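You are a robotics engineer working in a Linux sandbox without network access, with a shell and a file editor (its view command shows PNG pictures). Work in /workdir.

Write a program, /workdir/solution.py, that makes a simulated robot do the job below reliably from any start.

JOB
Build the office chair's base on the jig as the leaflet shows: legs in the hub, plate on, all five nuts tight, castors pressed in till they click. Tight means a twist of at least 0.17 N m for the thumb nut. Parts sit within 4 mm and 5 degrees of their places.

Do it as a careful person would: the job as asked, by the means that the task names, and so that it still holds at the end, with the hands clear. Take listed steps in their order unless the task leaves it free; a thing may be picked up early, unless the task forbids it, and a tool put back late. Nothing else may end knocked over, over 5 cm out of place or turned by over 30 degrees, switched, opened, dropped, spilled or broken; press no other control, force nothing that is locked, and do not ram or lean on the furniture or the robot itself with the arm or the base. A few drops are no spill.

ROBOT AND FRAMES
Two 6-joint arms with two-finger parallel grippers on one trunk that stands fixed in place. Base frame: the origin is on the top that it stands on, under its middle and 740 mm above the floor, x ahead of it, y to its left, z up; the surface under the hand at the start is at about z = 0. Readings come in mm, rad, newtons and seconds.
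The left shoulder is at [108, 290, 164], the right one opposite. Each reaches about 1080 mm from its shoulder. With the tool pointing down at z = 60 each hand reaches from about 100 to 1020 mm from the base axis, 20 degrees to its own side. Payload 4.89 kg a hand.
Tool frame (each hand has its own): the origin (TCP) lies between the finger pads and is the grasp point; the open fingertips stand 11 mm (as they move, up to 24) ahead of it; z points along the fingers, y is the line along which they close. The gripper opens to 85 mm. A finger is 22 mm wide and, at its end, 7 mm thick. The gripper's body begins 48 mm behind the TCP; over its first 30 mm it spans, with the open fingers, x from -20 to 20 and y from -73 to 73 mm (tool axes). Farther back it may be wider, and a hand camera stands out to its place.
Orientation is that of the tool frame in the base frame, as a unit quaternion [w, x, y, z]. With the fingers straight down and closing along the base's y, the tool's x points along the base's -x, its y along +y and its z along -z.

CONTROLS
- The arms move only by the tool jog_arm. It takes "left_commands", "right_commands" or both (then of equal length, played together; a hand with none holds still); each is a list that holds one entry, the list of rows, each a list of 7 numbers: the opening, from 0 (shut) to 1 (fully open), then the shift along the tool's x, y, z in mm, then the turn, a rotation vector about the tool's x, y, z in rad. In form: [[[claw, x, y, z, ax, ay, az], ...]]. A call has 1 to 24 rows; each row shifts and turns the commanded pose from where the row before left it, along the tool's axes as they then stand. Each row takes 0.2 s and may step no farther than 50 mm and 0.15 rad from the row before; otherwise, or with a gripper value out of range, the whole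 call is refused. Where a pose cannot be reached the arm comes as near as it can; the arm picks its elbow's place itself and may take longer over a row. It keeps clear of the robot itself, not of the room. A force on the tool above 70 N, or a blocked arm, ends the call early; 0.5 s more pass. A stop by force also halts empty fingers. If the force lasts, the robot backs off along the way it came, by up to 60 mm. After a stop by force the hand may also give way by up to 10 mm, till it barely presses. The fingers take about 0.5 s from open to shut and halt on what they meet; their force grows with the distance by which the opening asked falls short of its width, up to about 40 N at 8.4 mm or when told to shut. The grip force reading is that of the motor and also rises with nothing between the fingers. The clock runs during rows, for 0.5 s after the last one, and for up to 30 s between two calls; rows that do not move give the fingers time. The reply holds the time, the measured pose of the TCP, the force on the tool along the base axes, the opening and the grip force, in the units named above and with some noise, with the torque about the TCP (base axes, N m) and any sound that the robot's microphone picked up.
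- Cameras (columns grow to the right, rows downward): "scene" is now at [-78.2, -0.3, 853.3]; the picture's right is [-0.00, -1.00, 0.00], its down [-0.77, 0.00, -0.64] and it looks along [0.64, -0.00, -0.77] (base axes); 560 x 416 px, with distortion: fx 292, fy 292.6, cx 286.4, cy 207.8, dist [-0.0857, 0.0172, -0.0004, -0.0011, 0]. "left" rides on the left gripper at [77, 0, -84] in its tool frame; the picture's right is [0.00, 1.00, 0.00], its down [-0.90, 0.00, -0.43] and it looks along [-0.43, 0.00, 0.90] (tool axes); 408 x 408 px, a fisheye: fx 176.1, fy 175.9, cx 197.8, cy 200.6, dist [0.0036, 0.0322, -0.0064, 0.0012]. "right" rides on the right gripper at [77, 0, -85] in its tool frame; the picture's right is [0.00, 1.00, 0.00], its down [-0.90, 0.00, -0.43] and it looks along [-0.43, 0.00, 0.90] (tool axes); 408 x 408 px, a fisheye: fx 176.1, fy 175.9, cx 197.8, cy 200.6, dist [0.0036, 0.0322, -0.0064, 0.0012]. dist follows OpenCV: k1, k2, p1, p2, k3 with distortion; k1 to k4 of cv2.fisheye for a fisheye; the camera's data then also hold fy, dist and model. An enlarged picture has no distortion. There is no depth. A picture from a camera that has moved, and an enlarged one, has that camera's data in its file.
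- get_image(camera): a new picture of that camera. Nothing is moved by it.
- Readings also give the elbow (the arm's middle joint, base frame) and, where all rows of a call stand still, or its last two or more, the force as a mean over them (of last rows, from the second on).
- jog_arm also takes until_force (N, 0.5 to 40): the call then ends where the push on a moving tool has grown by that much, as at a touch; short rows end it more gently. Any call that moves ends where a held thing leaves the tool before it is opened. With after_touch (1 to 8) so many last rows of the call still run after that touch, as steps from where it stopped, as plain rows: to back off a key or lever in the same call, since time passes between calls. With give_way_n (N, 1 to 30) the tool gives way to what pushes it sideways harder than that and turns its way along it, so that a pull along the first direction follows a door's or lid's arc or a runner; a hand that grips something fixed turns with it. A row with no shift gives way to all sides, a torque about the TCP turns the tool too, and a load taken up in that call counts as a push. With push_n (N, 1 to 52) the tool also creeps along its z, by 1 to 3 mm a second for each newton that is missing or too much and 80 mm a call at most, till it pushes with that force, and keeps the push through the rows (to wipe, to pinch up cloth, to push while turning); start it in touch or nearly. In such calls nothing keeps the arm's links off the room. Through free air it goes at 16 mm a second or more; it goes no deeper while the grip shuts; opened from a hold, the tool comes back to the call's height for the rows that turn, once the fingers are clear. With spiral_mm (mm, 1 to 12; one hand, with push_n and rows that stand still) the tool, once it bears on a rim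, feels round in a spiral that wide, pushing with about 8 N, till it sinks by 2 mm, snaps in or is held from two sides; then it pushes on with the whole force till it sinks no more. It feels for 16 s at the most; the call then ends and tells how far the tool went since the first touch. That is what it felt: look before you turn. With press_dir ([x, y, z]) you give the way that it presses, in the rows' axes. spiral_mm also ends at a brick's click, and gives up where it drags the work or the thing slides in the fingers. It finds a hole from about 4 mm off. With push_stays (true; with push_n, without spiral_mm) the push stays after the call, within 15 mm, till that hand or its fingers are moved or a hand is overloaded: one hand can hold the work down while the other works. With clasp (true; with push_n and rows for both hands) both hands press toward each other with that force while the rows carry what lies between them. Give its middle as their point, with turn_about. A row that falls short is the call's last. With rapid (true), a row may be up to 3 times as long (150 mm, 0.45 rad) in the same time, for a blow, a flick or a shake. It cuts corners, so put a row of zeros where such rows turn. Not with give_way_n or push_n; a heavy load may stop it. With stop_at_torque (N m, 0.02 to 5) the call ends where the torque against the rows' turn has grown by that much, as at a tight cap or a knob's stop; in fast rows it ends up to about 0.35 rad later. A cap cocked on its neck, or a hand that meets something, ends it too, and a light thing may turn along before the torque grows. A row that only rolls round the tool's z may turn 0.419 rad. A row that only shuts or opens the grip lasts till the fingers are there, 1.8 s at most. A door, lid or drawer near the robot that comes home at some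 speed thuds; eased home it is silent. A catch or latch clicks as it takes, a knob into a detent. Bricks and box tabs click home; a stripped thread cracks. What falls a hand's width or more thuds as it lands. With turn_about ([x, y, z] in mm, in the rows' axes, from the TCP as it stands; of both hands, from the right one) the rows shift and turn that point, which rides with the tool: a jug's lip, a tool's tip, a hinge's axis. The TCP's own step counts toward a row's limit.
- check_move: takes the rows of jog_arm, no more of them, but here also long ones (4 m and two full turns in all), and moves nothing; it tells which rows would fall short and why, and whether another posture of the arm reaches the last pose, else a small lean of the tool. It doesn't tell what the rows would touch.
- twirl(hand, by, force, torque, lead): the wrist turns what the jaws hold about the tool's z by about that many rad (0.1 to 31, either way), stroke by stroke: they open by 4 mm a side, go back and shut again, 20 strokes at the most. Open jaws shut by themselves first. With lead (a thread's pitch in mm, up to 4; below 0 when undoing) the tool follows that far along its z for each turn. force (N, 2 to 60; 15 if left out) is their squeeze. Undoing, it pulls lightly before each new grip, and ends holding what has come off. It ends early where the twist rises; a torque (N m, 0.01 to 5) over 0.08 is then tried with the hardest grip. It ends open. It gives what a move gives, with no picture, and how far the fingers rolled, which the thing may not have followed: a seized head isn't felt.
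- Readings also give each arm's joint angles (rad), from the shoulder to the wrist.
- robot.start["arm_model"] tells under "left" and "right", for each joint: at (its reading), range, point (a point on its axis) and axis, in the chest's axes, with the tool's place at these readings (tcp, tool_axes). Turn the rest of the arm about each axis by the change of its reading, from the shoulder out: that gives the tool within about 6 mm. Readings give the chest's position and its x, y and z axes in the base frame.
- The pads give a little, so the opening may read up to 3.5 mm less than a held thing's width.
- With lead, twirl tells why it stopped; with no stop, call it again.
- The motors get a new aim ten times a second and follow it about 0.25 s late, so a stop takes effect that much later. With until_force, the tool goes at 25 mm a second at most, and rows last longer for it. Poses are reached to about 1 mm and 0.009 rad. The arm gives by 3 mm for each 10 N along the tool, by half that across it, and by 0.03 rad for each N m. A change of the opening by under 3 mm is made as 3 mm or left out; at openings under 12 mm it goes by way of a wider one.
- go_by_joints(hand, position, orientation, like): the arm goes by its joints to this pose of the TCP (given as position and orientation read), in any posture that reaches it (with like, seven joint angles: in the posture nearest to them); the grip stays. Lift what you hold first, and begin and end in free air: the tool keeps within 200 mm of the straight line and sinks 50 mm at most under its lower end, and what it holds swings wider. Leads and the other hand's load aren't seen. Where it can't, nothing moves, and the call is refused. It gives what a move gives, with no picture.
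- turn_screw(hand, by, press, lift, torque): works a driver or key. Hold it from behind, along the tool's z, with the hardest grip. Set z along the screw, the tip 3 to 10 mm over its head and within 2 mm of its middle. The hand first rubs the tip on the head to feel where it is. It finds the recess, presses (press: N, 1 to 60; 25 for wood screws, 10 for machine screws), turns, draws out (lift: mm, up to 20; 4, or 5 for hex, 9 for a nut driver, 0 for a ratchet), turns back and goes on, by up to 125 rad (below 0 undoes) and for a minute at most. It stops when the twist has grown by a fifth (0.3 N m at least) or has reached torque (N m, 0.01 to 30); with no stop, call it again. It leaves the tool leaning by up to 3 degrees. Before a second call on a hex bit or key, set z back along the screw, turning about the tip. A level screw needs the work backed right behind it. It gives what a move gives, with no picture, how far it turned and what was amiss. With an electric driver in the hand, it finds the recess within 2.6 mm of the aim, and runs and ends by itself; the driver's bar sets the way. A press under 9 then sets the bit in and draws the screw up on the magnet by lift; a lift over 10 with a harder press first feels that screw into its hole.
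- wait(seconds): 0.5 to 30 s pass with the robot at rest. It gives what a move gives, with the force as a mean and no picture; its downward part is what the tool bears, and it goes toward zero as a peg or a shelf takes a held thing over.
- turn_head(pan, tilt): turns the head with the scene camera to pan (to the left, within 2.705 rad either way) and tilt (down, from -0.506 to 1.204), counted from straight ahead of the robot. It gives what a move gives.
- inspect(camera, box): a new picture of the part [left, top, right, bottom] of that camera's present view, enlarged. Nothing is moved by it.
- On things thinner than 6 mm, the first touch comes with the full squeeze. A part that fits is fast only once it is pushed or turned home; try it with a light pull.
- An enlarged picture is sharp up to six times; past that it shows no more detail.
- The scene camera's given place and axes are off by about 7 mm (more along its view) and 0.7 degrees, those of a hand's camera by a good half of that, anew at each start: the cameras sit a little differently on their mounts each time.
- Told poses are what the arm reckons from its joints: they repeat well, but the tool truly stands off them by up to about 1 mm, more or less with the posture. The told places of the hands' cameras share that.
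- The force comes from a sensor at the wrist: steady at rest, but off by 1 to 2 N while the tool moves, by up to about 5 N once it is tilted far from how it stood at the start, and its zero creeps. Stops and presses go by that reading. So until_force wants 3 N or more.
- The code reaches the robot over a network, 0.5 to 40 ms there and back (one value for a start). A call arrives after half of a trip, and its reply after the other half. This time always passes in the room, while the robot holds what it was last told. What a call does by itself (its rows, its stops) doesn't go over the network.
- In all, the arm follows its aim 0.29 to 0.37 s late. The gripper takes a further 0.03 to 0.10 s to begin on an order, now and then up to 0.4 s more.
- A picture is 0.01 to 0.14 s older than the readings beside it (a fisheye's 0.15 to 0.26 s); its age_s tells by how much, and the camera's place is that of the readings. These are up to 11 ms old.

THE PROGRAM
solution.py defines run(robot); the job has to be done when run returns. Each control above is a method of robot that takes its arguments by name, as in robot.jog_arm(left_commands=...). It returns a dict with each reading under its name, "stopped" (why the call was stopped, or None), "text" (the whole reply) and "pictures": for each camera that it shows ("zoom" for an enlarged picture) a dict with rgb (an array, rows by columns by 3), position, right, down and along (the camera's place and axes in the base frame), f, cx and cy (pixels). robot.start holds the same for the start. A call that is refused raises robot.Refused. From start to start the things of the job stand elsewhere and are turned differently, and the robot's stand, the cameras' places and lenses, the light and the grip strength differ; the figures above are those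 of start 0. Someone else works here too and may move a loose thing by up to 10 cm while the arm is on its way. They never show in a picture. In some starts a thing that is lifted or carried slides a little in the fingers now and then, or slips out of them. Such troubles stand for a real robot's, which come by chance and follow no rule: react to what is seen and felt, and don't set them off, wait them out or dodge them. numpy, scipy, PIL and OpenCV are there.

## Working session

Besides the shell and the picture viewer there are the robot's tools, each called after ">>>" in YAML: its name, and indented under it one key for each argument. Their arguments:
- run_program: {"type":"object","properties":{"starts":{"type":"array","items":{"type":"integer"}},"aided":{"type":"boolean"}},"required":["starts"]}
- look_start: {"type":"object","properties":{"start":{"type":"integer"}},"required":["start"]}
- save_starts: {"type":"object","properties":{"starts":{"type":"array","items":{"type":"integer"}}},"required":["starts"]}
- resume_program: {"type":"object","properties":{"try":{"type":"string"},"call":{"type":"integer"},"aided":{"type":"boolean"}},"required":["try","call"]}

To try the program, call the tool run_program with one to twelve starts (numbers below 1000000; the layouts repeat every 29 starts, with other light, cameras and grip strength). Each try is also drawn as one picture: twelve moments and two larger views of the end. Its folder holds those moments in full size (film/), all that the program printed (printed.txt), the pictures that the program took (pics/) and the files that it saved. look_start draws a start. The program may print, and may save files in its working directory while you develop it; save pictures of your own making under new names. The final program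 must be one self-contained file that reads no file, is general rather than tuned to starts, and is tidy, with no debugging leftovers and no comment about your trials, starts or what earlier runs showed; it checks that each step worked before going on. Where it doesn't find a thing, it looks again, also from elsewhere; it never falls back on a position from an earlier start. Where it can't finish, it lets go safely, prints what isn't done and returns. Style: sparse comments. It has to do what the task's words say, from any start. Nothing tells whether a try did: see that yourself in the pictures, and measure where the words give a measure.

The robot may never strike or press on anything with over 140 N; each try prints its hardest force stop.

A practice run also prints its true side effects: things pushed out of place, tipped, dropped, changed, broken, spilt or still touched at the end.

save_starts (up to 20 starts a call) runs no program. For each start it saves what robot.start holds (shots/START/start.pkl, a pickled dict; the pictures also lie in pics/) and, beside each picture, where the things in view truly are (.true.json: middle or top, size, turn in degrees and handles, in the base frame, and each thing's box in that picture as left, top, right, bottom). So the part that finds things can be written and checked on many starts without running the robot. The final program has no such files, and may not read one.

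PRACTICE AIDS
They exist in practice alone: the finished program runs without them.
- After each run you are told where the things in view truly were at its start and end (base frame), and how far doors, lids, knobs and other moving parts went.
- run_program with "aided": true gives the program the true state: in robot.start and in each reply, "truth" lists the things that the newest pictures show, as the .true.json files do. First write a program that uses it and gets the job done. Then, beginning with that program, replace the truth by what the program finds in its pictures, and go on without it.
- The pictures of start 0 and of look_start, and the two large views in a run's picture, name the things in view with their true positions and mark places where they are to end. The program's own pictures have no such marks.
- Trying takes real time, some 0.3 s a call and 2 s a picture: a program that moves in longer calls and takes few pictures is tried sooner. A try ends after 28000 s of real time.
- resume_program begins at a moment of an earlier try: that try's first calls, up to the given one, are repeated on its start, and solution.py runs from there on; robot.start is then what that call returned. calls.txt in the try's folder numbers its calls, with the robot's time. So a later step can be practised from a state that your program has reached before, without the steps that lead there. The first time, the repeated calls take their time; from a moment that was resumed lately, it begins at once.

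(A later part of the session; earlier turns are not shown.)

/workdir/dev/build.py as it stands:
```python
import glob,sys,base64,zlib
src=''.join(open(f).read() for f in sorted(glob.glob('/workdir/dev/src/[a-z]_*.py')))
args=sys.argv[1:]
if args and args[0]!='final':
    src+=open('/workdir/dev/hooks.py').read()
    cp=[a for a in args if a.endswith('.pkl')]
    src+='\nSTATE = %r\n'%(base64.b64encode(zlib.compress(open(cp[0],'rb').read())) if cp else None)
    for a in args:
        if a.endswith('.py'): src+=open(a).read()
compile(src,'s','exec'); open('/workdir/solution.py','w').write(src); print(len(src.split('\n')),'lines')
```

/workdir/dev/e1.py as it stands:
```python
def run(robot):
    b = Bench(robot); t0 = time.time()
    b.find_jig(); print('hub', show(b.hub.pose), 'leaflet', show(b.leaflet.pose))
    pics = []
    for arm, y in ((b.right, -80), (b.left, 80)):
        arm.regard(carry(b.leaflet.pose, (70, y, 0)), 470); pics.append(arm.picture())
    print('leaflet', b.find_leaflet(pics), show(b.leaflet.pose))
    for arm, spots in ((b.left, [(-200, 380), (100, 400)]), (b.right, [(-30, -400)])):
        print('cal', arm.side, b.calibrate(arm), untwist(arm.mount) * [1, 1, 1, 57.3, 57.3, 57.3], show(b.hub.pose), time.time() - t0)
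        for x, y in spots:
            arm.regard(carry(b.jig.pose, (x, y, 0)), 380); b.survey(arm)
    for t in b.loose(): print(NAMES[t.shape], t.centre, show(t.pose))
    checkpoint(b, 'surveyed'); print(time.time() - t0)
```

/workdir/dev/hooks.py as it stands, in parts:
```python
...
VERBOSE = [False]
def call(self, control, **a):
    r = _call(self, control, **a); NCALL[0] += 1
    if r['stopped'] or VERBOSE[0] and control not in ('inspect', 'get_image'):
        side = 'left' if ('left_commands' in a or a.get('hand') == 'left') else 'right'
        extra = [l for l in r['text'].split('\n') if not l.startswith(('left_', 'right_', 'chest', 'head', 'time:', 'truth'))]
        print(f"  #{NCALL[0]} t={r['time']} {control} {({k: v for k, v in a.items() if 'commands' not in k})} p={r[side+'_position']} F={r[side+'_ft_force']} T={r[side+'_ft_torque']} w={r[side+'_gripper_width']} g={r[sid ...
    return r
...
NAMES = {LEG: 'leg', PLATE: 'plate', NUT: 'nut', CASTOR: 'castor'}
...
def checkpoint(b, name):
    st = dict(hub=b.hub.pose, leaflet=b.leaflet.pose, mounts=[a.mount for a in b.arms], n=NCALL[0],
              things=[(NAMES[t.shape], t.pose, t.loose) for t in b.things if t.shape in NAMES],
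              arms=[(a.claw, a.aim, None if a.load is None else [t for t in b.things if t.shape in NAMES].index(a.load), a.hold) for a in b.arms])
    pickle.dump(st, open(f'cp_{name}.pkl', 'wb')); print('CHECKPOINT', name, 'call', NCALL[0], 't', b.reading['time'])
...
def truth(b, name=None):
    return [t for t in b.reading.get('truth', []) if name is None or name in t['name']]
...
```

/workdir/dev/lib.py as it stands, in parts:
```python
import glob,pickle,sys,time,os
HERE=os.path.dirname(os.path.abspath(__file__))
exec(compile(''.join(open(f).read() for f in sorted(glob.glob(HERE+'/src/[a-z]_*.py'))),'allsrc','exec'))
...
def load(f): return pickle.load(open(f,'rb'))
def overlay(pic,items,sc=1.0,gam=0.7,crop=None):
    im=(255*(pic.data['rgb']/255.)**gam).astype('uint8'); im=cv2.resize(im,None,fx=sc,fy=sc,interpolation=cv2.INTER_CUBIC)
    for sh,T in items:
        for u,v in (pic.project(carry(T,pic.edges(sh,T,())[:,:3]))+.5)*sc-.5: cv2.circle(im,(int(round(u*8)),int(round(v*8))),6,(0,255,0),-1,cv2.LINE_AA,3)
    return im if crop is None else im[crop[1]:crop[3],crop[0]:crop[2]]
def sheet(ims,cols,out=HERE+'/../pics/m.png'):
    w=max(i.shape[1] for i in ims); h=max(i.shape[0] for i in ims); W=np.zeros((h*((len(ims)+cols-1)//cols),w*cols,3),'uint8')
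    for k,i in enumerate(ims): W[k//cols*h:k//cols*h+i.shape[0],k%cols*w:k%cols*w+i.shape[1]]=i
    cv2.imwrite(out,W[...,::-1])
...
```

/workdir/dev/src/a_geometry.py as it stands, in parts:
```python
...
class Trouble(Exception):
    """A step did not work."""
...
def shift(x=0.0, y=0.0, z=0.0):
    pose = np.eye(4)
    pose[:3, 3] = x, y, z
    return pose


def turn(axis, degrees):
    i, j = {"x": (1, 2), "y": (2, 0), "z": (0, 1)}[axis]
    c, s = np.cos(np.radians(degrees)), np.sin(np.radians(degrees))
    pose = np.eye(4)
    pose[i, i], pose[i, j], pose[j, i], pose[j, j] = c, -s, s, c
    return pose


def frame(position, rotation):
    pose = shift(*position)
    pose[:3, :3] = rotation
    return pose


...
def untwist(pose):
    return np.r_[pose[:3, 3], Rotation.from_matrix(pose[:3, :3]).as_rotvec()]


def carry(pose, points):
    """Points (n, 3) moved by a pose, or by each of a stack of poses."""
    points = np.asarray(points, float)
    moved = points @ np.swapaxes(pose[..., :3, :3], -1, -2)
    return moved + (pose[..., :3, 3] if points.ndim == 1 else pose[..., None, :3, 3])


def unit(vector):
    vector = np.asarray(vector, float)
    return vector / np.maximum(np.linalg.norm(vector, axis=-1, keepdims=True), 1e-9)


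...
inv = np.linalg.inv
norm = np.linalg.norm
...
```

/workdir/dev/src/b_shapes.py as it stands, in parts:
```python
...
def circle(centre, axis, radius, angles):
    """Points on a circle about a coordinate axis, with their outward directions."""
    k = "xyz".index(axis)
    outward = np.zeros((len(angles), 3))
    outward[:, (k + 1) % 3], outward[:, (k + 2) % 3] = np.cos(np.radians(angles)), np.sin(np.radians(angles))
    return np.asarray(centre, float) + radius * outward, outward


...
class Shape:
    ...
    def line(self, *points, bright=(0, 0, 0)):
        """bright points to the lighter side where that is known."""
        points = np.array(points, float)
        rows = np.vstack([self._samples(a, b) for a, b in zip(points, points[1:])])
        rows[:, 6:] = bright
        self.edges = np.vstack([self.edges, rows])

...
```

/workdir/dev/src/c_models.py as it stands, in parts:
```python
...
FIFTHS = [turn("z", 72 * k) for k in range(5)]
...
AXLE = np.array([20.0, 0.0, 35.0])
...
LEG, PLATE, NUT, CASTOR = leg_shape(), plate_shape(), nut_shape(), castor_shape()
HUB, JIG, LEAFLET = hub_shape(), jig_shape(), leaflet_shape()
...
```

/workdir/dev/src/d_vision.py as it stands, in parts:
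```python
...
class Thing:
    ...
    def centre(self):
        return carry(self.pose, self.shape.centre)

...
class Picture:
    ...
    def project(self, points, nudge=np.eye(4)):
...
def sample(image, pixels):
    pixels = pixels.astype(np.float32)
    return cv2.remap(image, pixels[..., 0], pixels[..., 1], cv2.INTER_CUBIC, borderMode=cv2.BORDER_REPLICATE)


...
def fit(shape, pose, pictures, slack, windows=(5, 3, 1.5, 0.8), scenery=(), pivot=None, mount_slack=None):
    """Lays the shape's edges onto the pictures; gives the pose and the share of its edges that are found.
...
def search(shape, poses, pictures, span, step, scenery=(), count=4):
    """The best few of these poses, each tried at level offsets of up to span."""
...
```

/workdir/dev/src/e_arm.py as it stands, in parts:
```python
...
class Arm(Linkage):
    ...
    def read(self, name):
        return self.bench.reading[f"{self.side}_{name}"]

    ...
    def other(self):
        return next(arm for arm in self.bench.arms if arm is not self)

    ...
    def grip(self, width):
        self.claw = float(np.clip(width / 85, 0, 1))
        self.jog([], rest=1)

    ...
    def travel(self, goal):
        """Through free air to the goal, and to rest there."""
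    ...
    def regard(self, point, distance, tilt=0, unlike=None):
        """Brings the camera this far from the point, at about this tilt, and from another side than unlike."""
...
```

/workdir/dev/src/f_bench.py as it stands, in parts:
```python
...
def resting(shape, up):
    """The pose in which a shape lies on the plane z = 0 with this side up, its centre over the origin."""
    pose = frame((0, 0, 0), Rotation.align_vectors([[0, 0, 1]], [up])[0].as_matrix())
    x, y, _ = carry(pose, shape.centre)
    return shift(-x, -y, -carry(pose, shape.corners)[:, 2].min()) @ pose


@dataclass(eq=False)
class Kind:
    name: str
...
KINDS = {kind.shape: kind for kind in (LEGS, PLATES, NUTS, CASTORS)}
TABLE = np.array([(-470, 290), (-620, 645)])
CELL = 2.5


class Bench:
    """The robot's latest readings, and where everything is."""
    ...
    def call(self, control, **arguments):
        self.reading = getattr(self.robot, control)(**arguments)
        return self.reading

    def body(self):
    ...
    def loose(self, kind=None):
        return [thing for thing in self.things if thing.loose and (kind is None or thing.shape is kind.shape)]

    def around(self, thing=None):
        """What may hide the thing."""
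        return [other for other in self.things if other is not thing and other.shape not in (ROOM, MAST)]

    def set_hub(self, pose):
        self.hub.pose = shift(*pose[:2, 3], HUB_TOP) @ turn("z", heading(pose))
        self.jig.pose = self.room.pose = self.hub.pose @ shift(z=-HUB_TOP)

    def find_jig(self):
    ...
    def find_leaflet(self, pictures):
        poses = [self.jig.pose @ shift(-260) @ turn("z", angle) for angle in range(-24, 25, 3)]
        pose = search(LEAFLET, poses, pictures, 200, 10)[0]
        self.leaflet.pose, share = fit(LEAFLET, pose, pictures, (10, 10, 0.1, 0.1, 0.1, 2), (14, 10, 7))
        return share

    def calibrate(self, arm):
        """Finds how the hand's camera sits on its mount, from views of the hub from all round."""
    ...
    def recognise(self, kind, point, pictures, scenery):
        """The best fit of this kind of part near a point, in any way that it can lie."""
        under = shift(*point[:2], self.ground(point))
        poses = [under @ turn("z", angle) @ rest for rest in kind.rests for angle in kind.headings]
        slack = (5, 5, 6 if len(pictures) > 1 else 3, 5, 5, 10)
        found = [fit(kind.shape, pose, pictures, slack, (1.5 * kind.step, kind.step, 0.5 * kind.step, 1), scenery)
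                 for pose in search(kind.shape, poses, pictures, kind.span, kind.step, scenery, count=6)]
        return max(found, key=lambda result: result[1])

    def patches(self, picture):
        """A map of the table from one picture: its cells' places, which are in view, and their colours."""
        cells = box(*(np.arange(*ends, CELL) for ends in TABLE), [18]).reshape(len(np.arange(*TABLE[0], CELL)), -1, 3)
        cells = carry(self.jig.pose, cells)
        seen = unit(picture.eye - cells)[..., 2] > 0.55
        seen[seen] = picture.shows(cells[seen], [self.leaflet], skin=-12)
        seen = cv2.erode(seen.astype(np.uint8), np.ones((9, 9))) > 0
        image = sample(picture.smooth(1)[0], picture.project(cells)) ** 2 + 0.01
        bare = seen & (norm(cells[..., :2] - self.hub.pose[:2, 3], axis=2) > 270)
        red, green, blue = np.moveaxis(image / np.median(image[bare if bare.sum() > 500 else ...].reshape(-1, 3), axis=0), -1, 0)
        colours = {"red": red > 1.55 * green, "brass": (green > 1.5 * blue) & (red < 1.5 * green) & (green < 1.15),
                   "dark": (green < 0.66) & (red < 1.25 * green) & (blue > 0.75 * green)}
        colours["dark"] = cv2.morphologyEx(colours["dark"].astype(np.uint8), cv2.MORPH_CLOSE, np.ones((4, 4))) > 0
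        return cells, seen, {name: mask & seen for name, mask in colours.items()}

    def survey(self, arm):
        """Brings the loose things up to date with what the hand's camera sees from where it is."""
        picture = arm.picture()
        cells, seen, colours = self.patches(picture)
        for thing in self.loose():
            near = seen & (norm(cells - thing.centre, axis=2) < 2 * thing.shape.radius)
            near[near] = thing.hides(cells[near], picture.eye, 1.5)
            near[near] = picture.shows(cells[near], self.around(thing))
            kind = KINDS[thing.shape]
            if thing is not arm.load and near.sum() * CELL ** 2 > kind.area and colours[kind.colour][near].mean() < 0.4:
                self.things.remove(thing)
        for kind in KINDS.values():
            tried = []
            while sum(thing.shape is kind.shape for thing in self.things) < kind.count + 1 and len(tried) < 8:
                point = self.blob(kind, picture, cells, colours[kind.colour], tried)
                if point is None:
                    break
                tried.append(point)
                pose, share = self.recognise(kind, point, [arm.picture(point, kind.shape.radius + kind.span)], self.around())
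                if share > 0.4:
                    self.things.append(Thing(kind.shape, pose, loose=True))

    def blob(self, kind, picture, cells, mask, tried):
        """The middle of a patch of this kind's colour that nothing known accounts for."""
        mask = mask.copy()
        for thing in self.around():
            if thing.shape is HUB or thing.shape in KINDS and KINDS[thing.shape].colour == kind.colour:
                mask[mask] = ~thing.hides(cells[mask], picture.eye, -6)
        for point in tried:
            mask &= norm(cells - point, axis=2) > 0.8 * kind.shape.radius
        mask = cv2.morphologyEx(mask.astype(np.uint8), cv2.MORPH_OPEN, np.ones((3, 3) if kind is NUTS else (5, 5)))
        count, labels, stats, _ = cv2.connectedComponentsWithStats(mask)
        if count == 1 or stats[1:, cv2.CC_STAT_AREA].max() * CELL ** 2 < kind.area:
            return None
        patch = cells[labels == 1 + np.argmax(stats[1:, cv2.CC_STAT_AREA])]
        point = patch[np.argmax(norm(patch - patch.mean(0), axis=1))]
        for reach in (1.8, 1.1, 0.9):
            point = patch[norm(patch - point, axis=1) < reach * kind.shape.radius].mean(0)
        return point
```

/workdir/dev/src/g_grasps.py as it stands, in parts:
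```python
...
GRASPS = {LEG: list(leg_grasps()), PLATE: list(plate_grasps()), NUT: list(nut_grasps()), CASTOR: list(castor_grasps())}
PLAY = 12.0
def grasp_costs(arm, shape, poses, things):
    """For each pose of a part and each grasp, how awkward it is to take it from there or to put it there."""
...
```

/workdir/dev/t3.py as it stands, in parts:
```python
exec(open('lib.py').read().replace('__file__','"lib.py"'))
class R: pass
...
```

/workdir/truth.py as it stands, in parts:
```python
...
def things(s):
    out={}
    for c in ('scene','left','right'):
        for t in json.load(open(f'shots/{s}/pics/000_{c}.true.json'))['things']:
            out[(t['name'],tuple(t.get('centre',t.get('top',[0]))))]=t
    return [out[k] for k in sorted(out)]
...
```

>>> run_program:
  starts: [0]
  aided: true

```text
start 0: the program crashed; ended at 7 s after 3 calls; force stops 0; side effects: none; picture: runs/008_start0/film.png
truly, at the start (base frame, mm): base leg middle [790.0, -306.0, 17.0], turned 90.0 degrees; base leg middle [710.0, -306.0, 17.0], turned 90.0 degrees; base leg middle [630.0, -306.0, 17.0], turned 90.0 degrees; base leg middle [550.0, -306.0, 17.0], turned 90.0 degrees; base leg middle [470.0, -306.0, 17.0], turned 90.0 degrees; clamp plate middle [833.0, 612.0, 9.0], turned 4.0 degrees; twin-wheel castor middle [876.0, 476.0, 24.0], turned -68.0 degrees; thumb nut middle [632.0, 356.0, 11.0], turned -167.0 degrees; twin-wheel castor middle [308.0, 387.0, 24.0], turned -107.0 degrees; thumb nut middle [466.0, 577.0, 11.0], turned -141.0 degrees; twin-wheel castor middle [802.0, 313.0, 24.0], turned 127.0 degrees; thumb nut middle [502.0, 526.0, 11.0], turned -102.0 degrees; twin-wheel castor middle [681.0, 544.0, 24.0], turned -8.0 degrees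; thumb nut middle [691.0, 346.0, 11.0], turned 41.0 degrees; twin-wheel castor middle [557.0, 368.0, 24.0], turned -153.0 degrees; thumb nut middle [446.0, 341.0, 11.0], turned -142.0 degrees
truly, at the end (base frame, mm): base leg middle [790.0, -306.0, 17.0], turned 90.0 degrees; base leg middle [710.0, -306.0, 17.0], turned 90.0 degrees; base leg middle [630.0, -306.0, 17.0], turned 90.0 degrees; base leg middle [550.0, -306.0, 17.0], turned 90.0 degrees; base leg middle [470.0, -306.0, 17.0], turned 90.0 degrees; clamp plate middle [833.0, 612.0, 9.0], turned 4.0 degrees; twin-wheel castor middle [876.0, 476.0, 24.0], turned -68.0 degrees; thumb nut middle [632.0, 356.0, 11.0], turned -167.0 degrees; twin-wheel castor middle [308.0, 387.0, 24.0], turned -107.0 degrees; thumb nut middle [466.0, 577.0, 11.0], turned -141.0 degrees; twin-wheel castor middle [802.0, 313.0, 24.0], turned 127.0 degrees; thumb nut middle [502.0, 526.0, 11.0], turned -102.0 degrees; twin-wheel castor middle [681.0, 544.0, 24.0], turned -8.0 degrees; thumb nut middle [691.0, 346.0, 11.0], turned 41.0 degrees; twin-wheel castor middle [557.0, 368.0, 24.0], turned -153.0 degrees; thumb nut middle [446.0, 341.0, 11.0], turned -142.0 degrees
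hub [663.13  88.46  62.  ] ypr [0.09 0.   0.  ] leaflet [388.2   58.11  -0.08] ypr [-4.21  0.04 -0.04]
Traceback (most recent call last):
  File "solution.py", line 1038, in run
    arm.regard(carry(b.leaflet.pose, (70, y, 0)), 470); pics.append(arm.picture())
                                                                    ~~~~~~~~~~~^^
  File "solution.py", line 742, in picture
    return Picture(data, self.mount, self.bench.body())
                                     ~~~~~~~~~~~~~~~^^
  File "solution.py", line 797, in body
    return np.vstack([arm.body() for arm in self.arms])
                      ~~~~~~~~^^
  File "solution.py", line 628, in body
    return np.vstack([self.balls(self.joints[None])[0], placed(self.pose, hand_balls(self.width))])
                                 ^^^^^^^^^^^
  File "solution.py", line 617, in joints
    return np.delete(self.read("joint angles"), 2)
                     ~~~~~~~~~^^^^^^^^^^^^^^^^
  File "solution.py", line 608, in read
    return self.bench.reading[f"{self.side}_{name}"]
           ~~~~~~~~~~~~~~~~~~^^^^^^^^^^^^^^^^^^^^^^^
KeyError: 'left_joint angles'
```

```bash
cd /workdir/dev; python3 - <<'E'
s=open('src/f_bench.py').read()
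s=s.replace('''        self.reading = getattr(self.robot, control)(**arguments)
        return self.reading
''','''        reply = getattr(self.robot, control)(**arguments)
        self.reading = {**self.reading, **reply}
        return reply
''')
open('src/f_bench.py','w').write(s)
E
sed -i "s/if r\['stopped'\] or/if r.get('stopped') or/" hooks.py; python3 build.py e1.py
```

```text
1047 lines
```

>>> run_program:
  starts: [0]
  aided: true

```text
start 0: the program ran to its end; ended at 117 s after 63 calls; force stops 0; side effects: none; picture: runs/009_start0/film.png
truly, at the start (base frame, mm): base leg middle [790.0, -306.0, 17.0], turned 90.0 degrees; base leg middle [710.0, -306.0, 17.0], turned 90.0 degrees; base leg middle [630.0, -306.0, 17.0], turned 90.0 degrees; base leg middle [550.0, -306.0, 17.0], turned 90.0 degrees; base leg middle [470.0, -306.0, 17.0], turned 90.0 degrees; clamp plate middle [833.0, 612.0, 9.0], turned 4.0 degrees; twin-wheel castor middle [876.0, 476.0, 24.0], turned -68.0 degrees; thumb nut middle [632.0, 356.0, 11.0], turned -167.0 degrees; twin-wheel castor middle [308.0, 387.0, 24.0], turned -107.0 degrees; thumb nut middle [466.0, 577.0, 11.0], turned -141.0 degrees; twin-wheel castor middle [802.0, 313.0, 24.0], turned 127.0 degrees; thumb nut middle [502.0, 526.0, 11.0], turned -102.0 degrees; twin-wheel castor middle [681.0, 544.0, 24.0], turned -8.0 degrees; thumb nut middle [691.0, 346.0, 11.0], turned 41.0 degrees; twin-wheel castor middle [557.0, 368.0, 24.0], turned -153.0 degrees; thumb nut middle [446.0, 341.0, 11.0], turned -142.0 degrees
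truly, at the end (base frame, mm): base leg middle [790.0, -306.0, 17.0], turned 90.0 degrees; base leg middle [710.0, -306.0, 17.0], turned 90.0 degrees; base leg middle [630.0, -306.0, 17.0], turned 90.0 degrees; base leg middle [550.0, -306.0, 17.0], turned 90.0 degrees; base leg middle [470.0, -306.0, 17.0], turned 90.0 degrees; clamp plate middle [833.0, 612.0, 9.0], turned 4.0 degrees; twin-wheel castor middle [876.0, 476.0, 24.0], turned -68.0 degrees; thumb nut middle [632.0, 356.0, 11.0], turned -167.0 degrees; twin-wheel castor middle [308.0, 387.0, 24.0], turned -107.0 degrees; thumb nut middle [466.0, 577.0, 11.0], turned -141.0 degrees; twin-wheel castor middle [802.0, 313.0, 24.0], turned 127.0 degrees; thumb nut middle [502.0, 526.0, 11.0], turned -102.0 degrees; twin-wheel castor middle [681.0, 544.0, 24.0], turned -8.0 degrees; thumb nut middle [691.0, 346.0, 11.0], turned 41.0 degrees; twin-wheel castor middle [557.0, 368.0, 24.0], turned -153.0 degrees; thumb nut middle [446.0, 341.0, 11.0], turned -142.0 degrees
 0.  ] 97.44132161140442
  recognise leg pic [54] at [ 471.98 -318.61   18.  ] -> [ 469.31 -305.93   17.5 ] [ 470.35 -456.33   55.49] ypr [90.4  10.79 -0.06] 0.88 1.9s
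  recognise leg pic [55] at [ 791.71 -319.21   18.  ] -> [ 790.47 -306.75   17.96] [ 790.16 -457.94   52.64] ypr [89.88  9.54 -0.01] 0.91 2.1s
  recognise castor pic [56] at [ 552.21 -249.32   18.  ] -> [ 551.61 -268.07   42.08] [ 552.39 -287.73   22.71] ypr [94.9  -1.14  2.71] 0.32 2.6s
  recognise castor pic [57] at [ 711.93 -252.01   18.  ] -> [ 708.49 -268.57   42.82] [ 707.4  -287.66   22.91] ypr [85.04 -2.68 -1.69] 0.36 2.6s
  recognise castor pic [58] at [ 549.91 -382.56   18.  ] -> [ 551.72 -361.16   34.75] [ 553.56 -387.93   41.21] ypr [  89.93  -29.77 -174.33] 0.28 2.3s
  recognise castor pic [59] at [ 712.13 -372.74   18.  ] -> [ 713.55 -354.2    31.35] [ 711.56 -360.66   58.11] ypr [ -90.68   60.28 -174.19] 0.27 2.5s
  recognise castor pic [60] at [ 627.05 -348.98   18.  ] -> [ 623.03 -343.96   23.14] [ 623.84 -361.27   44.63] ypr [ -78.59   85.34 -172.05] 0.34 2.3s
  recognise castor pic [61] at [ 550.13 -317.38   18.  ] -> [ 550.15 -300.33   33.62] [ 551.27 -306.54   60.49] ypr [-83.81  59.7  178.67] 0.29 2.5s
  recognise castor pic [62] at [ 712.16 -313.47   18.  ] -> [ 710.91 -298.09   33.8 ] [ 710.14 -303.37   60.89] ypr [ -96.7    57.65 -179.56] 0.31 2.4s
  recognise castor pic [63] at [ 557.17 -516.53   18.  ] -> [ 578.25 -520.4    38.34] [ 556.45 -504.4    43.89] ypr [-35.44 -31.88 178.81] 0.12 2.3s
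plate [834.4  613.08   7.81] [834.45 613.12  -0.69] ypr [58.1  -0.42 -0.1 ]
nut [688.72 345.71  13.03] [689.17 345.5    2.54] ypr [-72.13  -1.83   1.96]
nut [630.14 356.54  14.08] [630.51 356.46   3.59] ypr [-8.86 -2.08 -0.12]
nut [445.33 342.69  17.15] [445.39 342.45   6.65] ypr [15.54  0.05 -1.33]
nut [465.17 574.28  17.98] [465.22 574.26   7.48] ypr [16.68 -0.24 -0.21]
nut [499.8  524.13  18.67] [499.74 523.9    8.18] ypr [-169.61   -0.57    1.2 ]
castor [307.37 386.59  25.4 ] [331.49 400.03  25.54] ypr [-107.38    0.26   90.14]
castor [801.34 312.53  25.76] [798.52 285.06  25.47] ypr [127.62  -0.46  89.63]
castor [679.49 543.26  25.39] [662.39 564.94  25.46] ypr [-8.25 -0.05 90.26]
castor [555.38 366.29  25.46] [581.85 358.43  25.52] ypr [-153.05    0.     90.18]
leg [ 469.31 -305.93   17.5 ] [ 470.35 -456.33   55.49] ypr [90.4  10.79 -0.06]
leg [ 790.47 -306.75   17.96] [ 790.16 -457.94   52.64] ypr [89.88  9.54 -0.01]
CHECKPOINT surveyed call 63 t 95.4
144.3364999294281
```

```bash
cd /workdir; cat runs/009*/printed.txt
```

```text
hub [663.13  88.46  62.  ] ypr [0.09 0.   0.  ] leaflet [388.2   58.11  -0.08] ypr [-4.21  0.04 -0.04]
leaflet 0.4351372718811035 [390.26  61.16  -0.19] ypr [-5.02  0.14  0.08]
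cal left 0.9386556148529053 [ 1.67 -2.85 -3.12 -0.    0.02 -0.15] [663.53  94.37  62.  ] ypr [0. 0. 0.] 35.752209424972534
  recognise clamp plate pic [23] at [800.56 629.27  18.  ] -> [834.4  613.08   7.81] [834.45 613.12  -0.69] ypr [58.1  -0.42 -0.1 ] 0.94 0.3s
  recognise thumb nut pic [24] at [688.73 344.05  18.  ] -> [688.72 345.71  13.03] [689.17 345.5    2.54] ypr [-72.13  -1.83   1.96] 0.91 0.3s
  recognise thumb nut pic [25] at [630.39 354.6   18.  ] -> [630.14 356.54  14.08] [630.51 356.46   3.59] ypr [-8.86 -2.08 -0.12] 0.84 0.3s
  recognise thumb nut pic [26] at [445.51 340.49  18.  ] -> [445.33 342.69  17.15] [445.39 342.45   6.65] ypr [15.54  0.05 -1.33] 0.96 0.2s
  recognise thumb nut pic [27] at [465.87 574.44  18.  ] -> [465.17 574.28  17.98] [465.22 574.26   7.48] ypr [16.68 -0.24 -0.21] 0.94 0.3s
  recognise thumb nut pic [28] at [500.79 524.14  18.  ] -> [499.8  524.13  18.67] [499.74 523.9    8.18] ypr [-169.61   -0.57    1.2 ] 0.84 0.3s
  recognise castor pic [29] at [300.54 394.7   18.  ] -> [307.37 386.59  25.4 ] [331.49 400.03  25.54] ypr [-107.38    0.26   90.14] 0.79 1.8s
  recognise castor pic [30] at [802.55 319.5   18.  ] -> [801.34 312.53  25.76] [798.52 285.06  25.47] ypr [127.62  -0.46  89.63] 0.83 2.0s
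  recognise castor pic [31] at [852.15 474.97  18.  ] -> [872.91 480.33  24.93] [900.42 477.99  24.95] ypr [131.65  -0.1  -90.14] 0.76 2.2s
  recognise castor pic [32] at [661.93 539.54  18.  ] -> [679.49 543.26  25.39] [662.39 564.94  25.46] ypr [-8.25 -0.05 90.26] 0.84 2.2s
  recognise castor pic [35] at [573.34 383.04  18.  ] -> [555.38 366.29  25.46] [581.85 358.43  25.52] ypr [-153.05    0.     90.18] 0.77 2.1s
cal right 0.9484508037567139 [-0.   -2.72  0.21 -0.57  0.38  0.34] [664.6   94.85  62.  ] ypr [-0.18  0.    0.  ] 97.44132161140442
  recognise leg pic [54] at [ 471.98 -318.61   18.  ] -> [ 469.31 -305.93   17.5 ] [ 470.35 -456.33   55.49] ypr [90.4  10.79 -0.06] 0.88 1.9s
  recognise leg pic [55] at [ 791.71 -319.21   18.  ] -> [ 790.47 -306.75   17.96] [ 790.16 -457.94   52.64] ypr [89.88  9.54 -0.01] 0.91 2.1s
  recognise castor pic [56] at [ 552.21 -249.32   18.  ] -> [ 551.61 -268.07   42.08] [ 552.39 -287.73   22.71] ypr [94.9  -1.14  2.71] 0.32 2.6s
  recognise castor pic [57] at [ 711.93 -252.01   18.  ] -> [ 708.49 -268.57   42.82] [ 707.4  -287.66   22.91] ypr [85.04 -2.68 -1.69] 0.36 2.6s
  recognise castor pic [58] at [ 549.91 -382.56   18.  ] -> [ 551.72 -361.16   34.75] [ 553.56 -387.93   41.21] ypr [  89.93  -29.77 -174.33] 0.28 2.3s
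  recognise castor pic [59] at [ 712.13 -372.74   18.  ] -> [ 713.55 -354.2    31.35] [ 711.56 -360.66   58.11] ypr [ -90.68   60.28 -174.19] 0.27 2.5s
  recognise castor pic [60] at [ 627.05 -348.98   18.  ] -> [ 623.03 -343.96   23.14] [ 623.84 -361.27   44.63] ypr [ -78.59   85.34 -172.05] 0.34 2.3s
  recognise castor pic [61] at [ 550.13 -317.38   18.  ] -> [ 550.15 -300.33   33.62] [ 551.27 -306.54   60.49] ypr [-83.81  59.7  178.67] 0.29 2.5s
  recognise castor pic [62] at [ 712.16 -313.47   18.  ] -> [ 710.91 -298.09   33.8 ] [ 710.14 -303.37   60.89] ypr [ -96.7    57.65 -179.56] 0.31 2.4s
  recognise castor pic [63] at [ 557.17 -516.53   18.  ] -> [ 578.25 -520.4    38.34] [ 556.45 -504.4    43.89] ypr [-35.44 -31.88 178.81] 0.12 2.3s
plate [834.4  613.08   7.81] [834.45 613.12  -0.69] ypr [58.1  -0.42 -0.1 ]
nut [688.72 345.71  13.03] [689.17 345.5    2.54] ypr [-72.13  -1.83   1.96]
nut [630.14 356.54  14.08] [630.51 356.46   3.59] ypr [-8.86 -2.08 -0.12]
nut [445.33 342.69  17.15] [445.39 342.45   6.65] ypr [15.54  0.05 -1.33]
nut [465.17 574.28  17.98] [465.22 574.26   7.48] ypr [16.68 -0.24 -0.21]
nut [499.8  524.13  18.67] [499.74 523.9    8.18] ypr [-169.61   -0.57    1.2 ]
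castor [307.37 386.59  25.4 ] [331.49 400.03  25.54] ypr [-107.38    0.26   90.14]
castor [801.34 312.53  25.76] [798.52 285.06  25.47] ypr [127.62  -0.46  89.63]
castor [679.49 543.26  25.39] [662.39 564.94  25.46] ypr [-8.25 -0.05 90.26]
castor [555.38 366.29  25.46] [581.85 358.43  25.52] ypr [-153.05    0.     90.18]
leg [ 469.31 -305.93   17.5 ] [ 470.35 -456.33   55.49] ypr [90.4  10.79 -0.06]
leg [ 790.47 -306.75   17.96] [ 790.16 -457.94   52.64] ypr [89.88  9.54 -0.01]
CHECKPOINT surveyed call 63 t 95.4
144.3364999294281
```

```bash
cd /workdir/dev; cat >> lib.py <<'E'
class FakeRobot:
    def __init__(s,n): s.start=load(f'{HERE}/../shots/{n}/start.pkl')
def getpic(run,n):
    d,m,b=load(glob.glob(f'{HERE}/../runs/{run:03d}_*/p{n:04d}.pkl')[0]); d['rgb']=cv2.imdecode(d['rgb'],1); return Picture(d,m,b)
SH={'leg':LEG,'plate':PLATE,'nut':NUT,'castor':CASTOR}
def bench_at(run,name,n=0):
    st=load(glob.glob(f'{HERE}/../runs/{run:03d}_*/cp_{name}.pkl')[0]); b=Bench(FakeRobot(n)); b.set_hub(st['hub']); b.leaflet.pose=st['leaflet']
    b.things+=[Thing(SH[k],T,l) for k,T,l in st['things']]; return b
def show(T): return f"{T[:3,3]} ypr {Rotation.from_matrix(T[:3,:3]).as_euler('ZYX', degrees=True)}"
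def maskim(b,p):
    cells,seen,col=b.patches(p); im=255*(sample(p.data['rgb'],p.project(cells))/255)**.7*np.where(seen,1,.4)[...,None]
    for k,c in(('red',(255,0,255)),('brass',(255,255,0)),('dark',(0,255,255))): im[col[k]]=im[col[k]]*.6+np.array(c)*.4
    return im.astype('uint8')[::-1,::-1]
E
cat > t4.py <<'E'
exec(open('lib.py').read().replace('__file__','"lib.py"'))
b=bench_at(9,'surveyed')
sheet([maskim(b,getpic(9,n)) for n in(22,34,53)]+[overlay(getpic(9,n),[(LEAFLET,b.leaflet.pose)],1) for n in (3,6)]+[overlay(getpic(9,31),[],1)],3)
E
ls ../runs/009*/p*.pkl | xargs -n1 basename | tr '\n' ' '; python3 t4.py
```

```text
p0000.pkl p0003.pkl p0006.pkl p0008.pkl p0010.pkl p0012.pkl p0014.pkl p0016.pkl p0018.pkl p0020.pkl p0022.pkl p0023.pkl p0024.pkl p0025.pkl p0026.pkl p0027.pkl p0028.pkl p0029.pkl p0030.pkl p0031.pkl p0032.pkl p0034.pkl p0035.pkl p0039.pkl p0041.pkl p0043.pkl p0045.pkl p0047.pkl p0049.pkl p0051.pkl p0053.pkl p0054.pkl p0055.pkl p0056.pkl p0057.pkl p0058.pkl p0059.pkl p0060.pkl p0061.pkl p0062.pkl p0063.pkl 
```

View /workdir/pics/m.png

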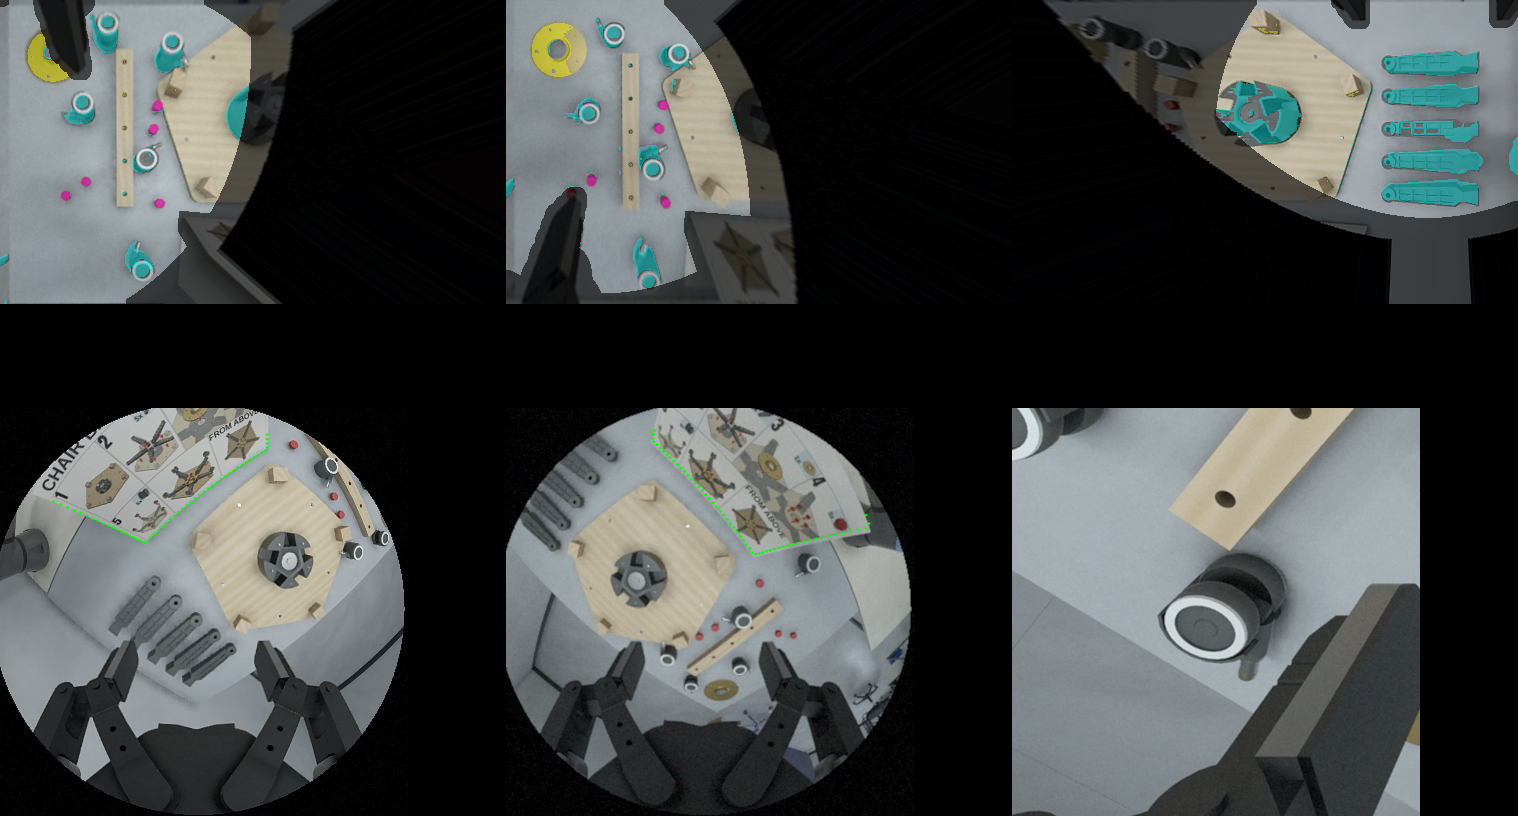

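```bash
cd /workdir/dev; python3 - <<'E'
s=open('src/f_bench.py').read()
i=s.index('@dataclass(eq=False)\nclass Kind'); j=s.index('KINDS =')
s=s[:i]+'''def about(point, *turns):
    return [shift(*point) @ pose @ shift(*np.negative(point)) for pose in itertools.chain(*turns)]


@dataclass(eq=False)
class Kind:
    """How a kind of part is looked for."""
    name: str
    shape: Shape
    count: int
    colour: str
    area: float
    bridge: int
    ups: list
    headings: range
    lookalikes: list
    span: float
    step: float
    distance: float


LEGS = Kind("leg", LEG, count=5, colour="dark", area=3500, bridge=4, span=48, step=6, distance=260,
            ups=[(-0.168, 0, 0.986), (0.04, 1, 0), (0.04, -1, 0), (0.09, 0, -1)], headings=range(0, 360, 4),
            lookalikes=[shift(x) for x in range(-36, 37, 3)])
PLATES = Kind("clamp plate", PLATE, count=1, colour="brass", area=3500, bridge=4, span=40, step=4, distance=220,
              ups=[(0, 0, 1)], headings=range(0, 72, 6), lookalikes=[turn("z", angle) for angle in range(-36, 36)])
NUTS = Kind("thumb nut", NUT, count=5, colour="red", area=120, bridge=1, span=12, step=1.5, distance=170,
            ups=[(0, 0, 1), (0, 0, -1), (1, 0, 0)], headings=range(0, 360, 15),
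            lookalikes=[turn("z", angle) for angle in range(-20, 25, 5)])
CASTORS = Kind("castor", CASTOR, count=5, colour="dark", area=900, bridge=7, span=28, step=4, distance=200,
               ups=[(0, 1, 0), (0, -1, 0), *circle((0, 0, 0), "y", 1, np.arange(0, 360, 30))[1]], headings=range(0, 360, 15),
               lookalikes=about(AXLE, (turn("y", angle) @ turn("z", flip) for angle in range(0, 360, 4) for flip in (0, 180))))
'''+s[j:]
s=s.replace('''        poses = [under @ turn("z", angle) @ rest for rest in kind.rests for angle in kind.headings]
        slack = (5, 5, 6 if len(pictures) > 1 else 3, 5, 5, 10)
        found = [fit(kind.shape, pose, pictures, slack, (1.5 * kind.step, kind.step, 0.5 * kind.step, 1), scenery)
                 for pose in search(kind.shape, poses, pictures, kind.span, kind.step, scenery, count=6)]
        return max(found, key=lambda result: result[1])
''','''        poses = [under @ rest for up in kind.ups for rest in [resting(kind.shape, up)]]
        poses = [shift(*under[:3, 3]) @ turn("z", angle) @ inv(under) @ pose for pose in poses for angle in kind.headings]
        slack = (5, 5, 5, 5, 5, 10) if len(pictures) > 1 else (5, 5, 0.04 * kind.shape.radius, 4, 4, 10)
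        found = [fit(kind.shape, pose, pictures, slack, kind.step * np.array([1.5, 1, 0.5, 0.25]), scenery)
                 for pose in search(kind.shape, poses, pictures, kind.span, kind.step, scenery, count=6)]
        best = max(found, key=lambda result: result[1])[0]
        found += [fit(kind.shape, pose, pictures, slack, (2.5, 1.5, 1), scenery)
                  for pose in search(kind.shape, best @ np.array(kind.lookalikes), pictures, 1.5, 1.5, scenery)]
        return max(found, key=lambda result: result[1])
''').replace('''        poses = [under @ rest for up in kind.ups for rest in [resting(kind.shape, up)]]
        poses = [shift(*under[:3, 3]) @ turn("z", angle) @ inv(under) @ pose for pose in poses for angle in kind.headings]
''','''        rests = [resting(kind.shape, up) for up in kind.ups]
        poses = [under @ turn("z", angle) @ rest for rest in rests for angle in kind.headings]
''')
s=s.replace('''        colours["dark"] = cv2.morphologyEx(colours["dark"].astype(np.uint8), cv2.MORPH_CLOSE, np.ones((4, 4))) > 0
        return cells, seen, {name: mask & seen for name, mask in colours.items()}
''','''        return cells, seen, {kind: seen & (cv2.morphologyEx((colours[kind.colour] & seen).astype(np.uint8), cv2.MORPH_CLOSE,
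                                                            np.ones((kind.bridge,) * 2)) > 0) for kind in KINDS.values()}
''').replace('colours[kind.colour][near]','colours[kind][near]').replace('cells, colours[kind.colour], tried','cells, colours[kind], tried')
s=s.replace('''kind.count + 1 and len(tried) < 8''','''kind.count and len(tried) < 6''').replace('''                tried.append(point)
''','').replace('''                if share > 0.4:
                    self.things.append(Thing(kind.shape, pose, loose=True))
''','''                thing = Thing(kind.shape, pose, loose=True)
                if share > SURE and all(norm(thing.centre - other.centre) > 18 for other in self.around()):
                    self.things.append(thing)
                else:
                    tried.append(point)
''').replace('> 0.8 * kind.shape.radius','> 0.8 * kind.span').replace('CELL = 2.5\n','CELL = 2.5\nSURE = 0.48\n')
open('src/f_bench.py','w').write(s)
s=open('lib.py').read()
s=s.replace("(('red',(255,0,255)),('brass',(255,255,0)),('dark',(0,255,255)))","((NUTS,(255,0,255)),(PLATES,(255,255,0)),(CASTORS,(0,255,255)))")
open('lib.py','w').write(s)
E
cat > t4.py <<'E'
exec(open('lib.py').read().replace('__file__','"lib.py"'))
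b=bench_at(9,'surveyed'); b.things=b.things[:5]
for n,k,pt in((31,CASTORS,(852,475,18)),(29,CASTORS,(300,394,18)),(30,CASTORS,(802,319,18)),(35,CASTORS,(573,383,18)),(23,PLATES,(800,629,18)),(54,LEGS,(472,-318,18)),(26,NUTS,(445.5,340.5,18))):
    t0=time.time(); T,q=b.recognise(k,np.array(pt,float),[getpic(9,n)],b.around()); print(k.name,carry(T,k.shape.centre),show(T),q,time.time()-t0)
E
python3 t4.py
cat > src/h_job.py <<'E'


# ---------------------------------------------------------------- the job

class Job:
    def __init__(self, robot):
        self.bench = Bench(robot)

    def get_bearings(self):
        bench = self.bench
        bench.find_jig()
        pictures = []
        for arm, y in ((bench.right, -80), (bench.left, 80)):
            arm.regard(carry(bench.leaflet.pose, (50, y, 0)), 520)
            pictures.append(arm.picture())
        bench.find_leaflet(pictures)
        for arm, spots in ((bench.left, [(-200, 380), (100, 400)]), (bench.right, [(-30, -400)])):
            bench.calibrate(arm)
            for x, y in spots:
                arm.regard(carry(bench.jig.pose, (x, y, 0)), 380)
                bench.survey(arm)

    def study(self, arm, thing):
        """Measures a loose thing from two sides; tells whether it is still there."""
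        bench, kind = self.bench, KINDS[thing.shape]
        arm.regard(thing.centre, kind.distance)
        bench.survey(arm)
        if thing not in bench.things:
            return False
        pictures = [arm.picture(thing.centre, thing.shape.radius + 12)]
        arm.regard(thing.centre, kind.distance, 30, unlike=pictures[0].eye)
        pictures.append(arm.picture(thing.centre, thing.shape.radius + 12))
        thing.pose, share = bench.recognise(kind, thing.centre, pictures, bench.around(thing))
        if share < SURE:
            bench.things.remove(thing)
        return share >= SURE

    def pick(self, arm, thing, grasp):
        bench = self.bench
        arm.claw = (grasp.width + PLAY) / 85
        arm.travel(thing.pose @ grasp.pose @ shift(z=-60))
        picture = arm.picture(thing.centre, thing.shape.radius + 8)
        along_sight = frame(thing.centre, Rotation.align_vectors([unit(thing.centre - picture.eye)], [[0, 0, 1]])[0].as_matrix())
        pose, share = fit(thing.shape, thing.pose, [picture], (1.5, 1.5, 0.1, 0.3, 0.3, 1), (3, 1.5, 0.8), bench.around(thing), along_sight)
        print("  last look", picture.n, untwist(inv(thing.pose) @ pose), share)
        if share < SURE:
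            raise Trouble(f"the {KINDS[thing.shape].name} has moved")
        thing.pose = pose
        arm.line(pose @ grasp.pose @ shift(z=-35))
        if arm.line(pose @ grasp.pose, stride=5, rest=1, until_force=8):
            arm.line(arm.aim @ shift(z=-60))
            raise Trouble(f"the fingers met something by the {KINDS[thing.shape].name}")
        arm.grip(0)
        arm.load, arm.hold = thing, inv(grasp.pose)
        print("  gripped", arm.width, grasp.width, untwist(inv(pose @ grasp.pose) @ arm.pose))
        arm.line(shift(z=65) @ arm.aim, stride=14)

    def measure_hold(self, arm):
        thing = arm.load
        pose = arm.pose @ arm.hold
        picture = arm.picture(carry(pose, thing.shape.centre), thing.shape.radius + 8)
        found, share = fit(thing.shape, pose, [picture], (2, 0.4, 2, 1.5, 4, 2), (5, 3, 1.5, 0.8), pivot=arm.pose)
        print("  in hand", picture.n, untwist(inv(arm.pose) @ found @ inv(arm.hold)) * [1, 1, 1, 57.3, 57.3, 57.3], share)
        return inv(arm.pose) @ found
E
cat > e2.py <<'E'
def best_direct(b, arms, thing, goals, final=True):
    others = [t for t in b.things if t is not thing]; best = (np.inf,)
    for arm in arms:
        c0 = grasp_costs(arm, thing.shape, [thing.pose], b.things)[0]; c1 = grasp_costs(arm, thing.shape, goals, others)
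        c = c0 + c1 + [g.cost if g.final or not final else np.inf for g in GRASPS[thing.shape]]
        k, g = np.unravel_index(np.argmin(c), c.shape)
        if c[k, g] < best[0]: best = (c[k, g], arm, GRASPS[thing.shape][g], goals[k])
    print('plan', best[0], best[1].side, show(best[2].pose)); return best[1:]
def run(robot):
    j = Job(robot); b = j.bench; t0 = time.time()
    j.get_bearings()
    for t in b.loose(): print(NAMES[t.shape], t.centre, show(t.pose))
    checkpoint(b, 'surveyed'); print(time.time() - t0)
    for k in (4, 3):
        thing = min(b.loose(LEGS), key=lambda t: t.centre[0]); arm = b.right
        print(j.study(arm, thing))
        arm, grasp, goal = best_direct(b, [arm], thing, [b.hub.pose @ FIFTHS[k]])
        VERBOSE[0] = True
        j.pick(arm, thing, grasp)
        arm.travel(shift(z=55) @ goal @ inv(arm.hold))
        arm.hold = j.measure_hold(arm); thing.pose = arm.pose @ arm.hold
        pic = arm.picture(b.hub.pose[:3, 3], 90)
        hub, share = fit(HUB, b.hub.pose, [pic], (1.5, 1.5, .1, .05, .05, .3), (3, 1.5, .8), [thing], b.hub.pose); print('hub', pic.n, show(hub), share)
        goal = hub @ FIFTHS[k]
        arm.line(shift(z=44) @ goal @ inv(arm.hold), rest=1); checkpoint(b, f'over{k}')
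        for z in (36, 28, 20, 10, 4, -3):
            if arm.line(shift(z=z) @ goal @ inv(arm.hold), stride=2, rest=2, until_force=6): break
        print('reached', untwist(inv(goal) @ arm.pose @ arm.hold) * [1, 1, 1, 57.3, 57.3, 57.3])
        j.measure_hold(arm)
        arm.grip(grasp.width + PLAY); arm.load = None; thing.pose = goal; thing.loose = False
        arm.line(arm.aim @ shift(z=-60)); VERBOSE[0] = False
        arm.regard(thing.centre, 260); pic = arm.picture(thing.centre, 170)
        print('leg now', pic.n, show(inv(goal) @ fit(LEG, goal, [pic], (3, 3, 5, 3, 3, 3))[0]), truth(b, 'leg'))
    checkpoint(b, 'two'); print(time.time() - t0)
E
python3 build.py e2.py
```

```text
castor [876.32 475.68  24.58] [886.42 501.38  24.73] ypr [-67.96   0.19  90.25] 0.8235294222831726 1.6792395114898682
castor [307.43 386.61  25.5 ] [331.55 400.03  25.65] ypr [-107.42    0.28   90.16] 0.7742867469787598 1.6307382583618164
castor [801.45 312.48  25.64] [798.51 285.03  25.42] ypr [127.37  -0.36  89.71] 0.8363637328147888 1.6452264785766602
castor [555.5  366.01  25.6 ] [582.05 358.44  25.72] ypr [-152.43   -0.72   91.11] 0.7429682016372681 1.6204586029052734
clamp plate [834.92 613.29   7.26] [834.97 613.35  -1.24] ypr [58.15 -0.52 -0.07] 0.9425162076950073 0.3920750617980957
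leg [ 469.37 -305.93   17.62] [ 470.41 -456.32   55.62] ypr [90.4  10.8  -0.06] 0.8752649426460266 1.6360700130462646
thumb nut [445.11 340.9   11.92] [445.13 340.68   1.43] ypr [15.25  0.19 -1.22] 0.8541666865348816 0.32623720169067383
1148 lines
```

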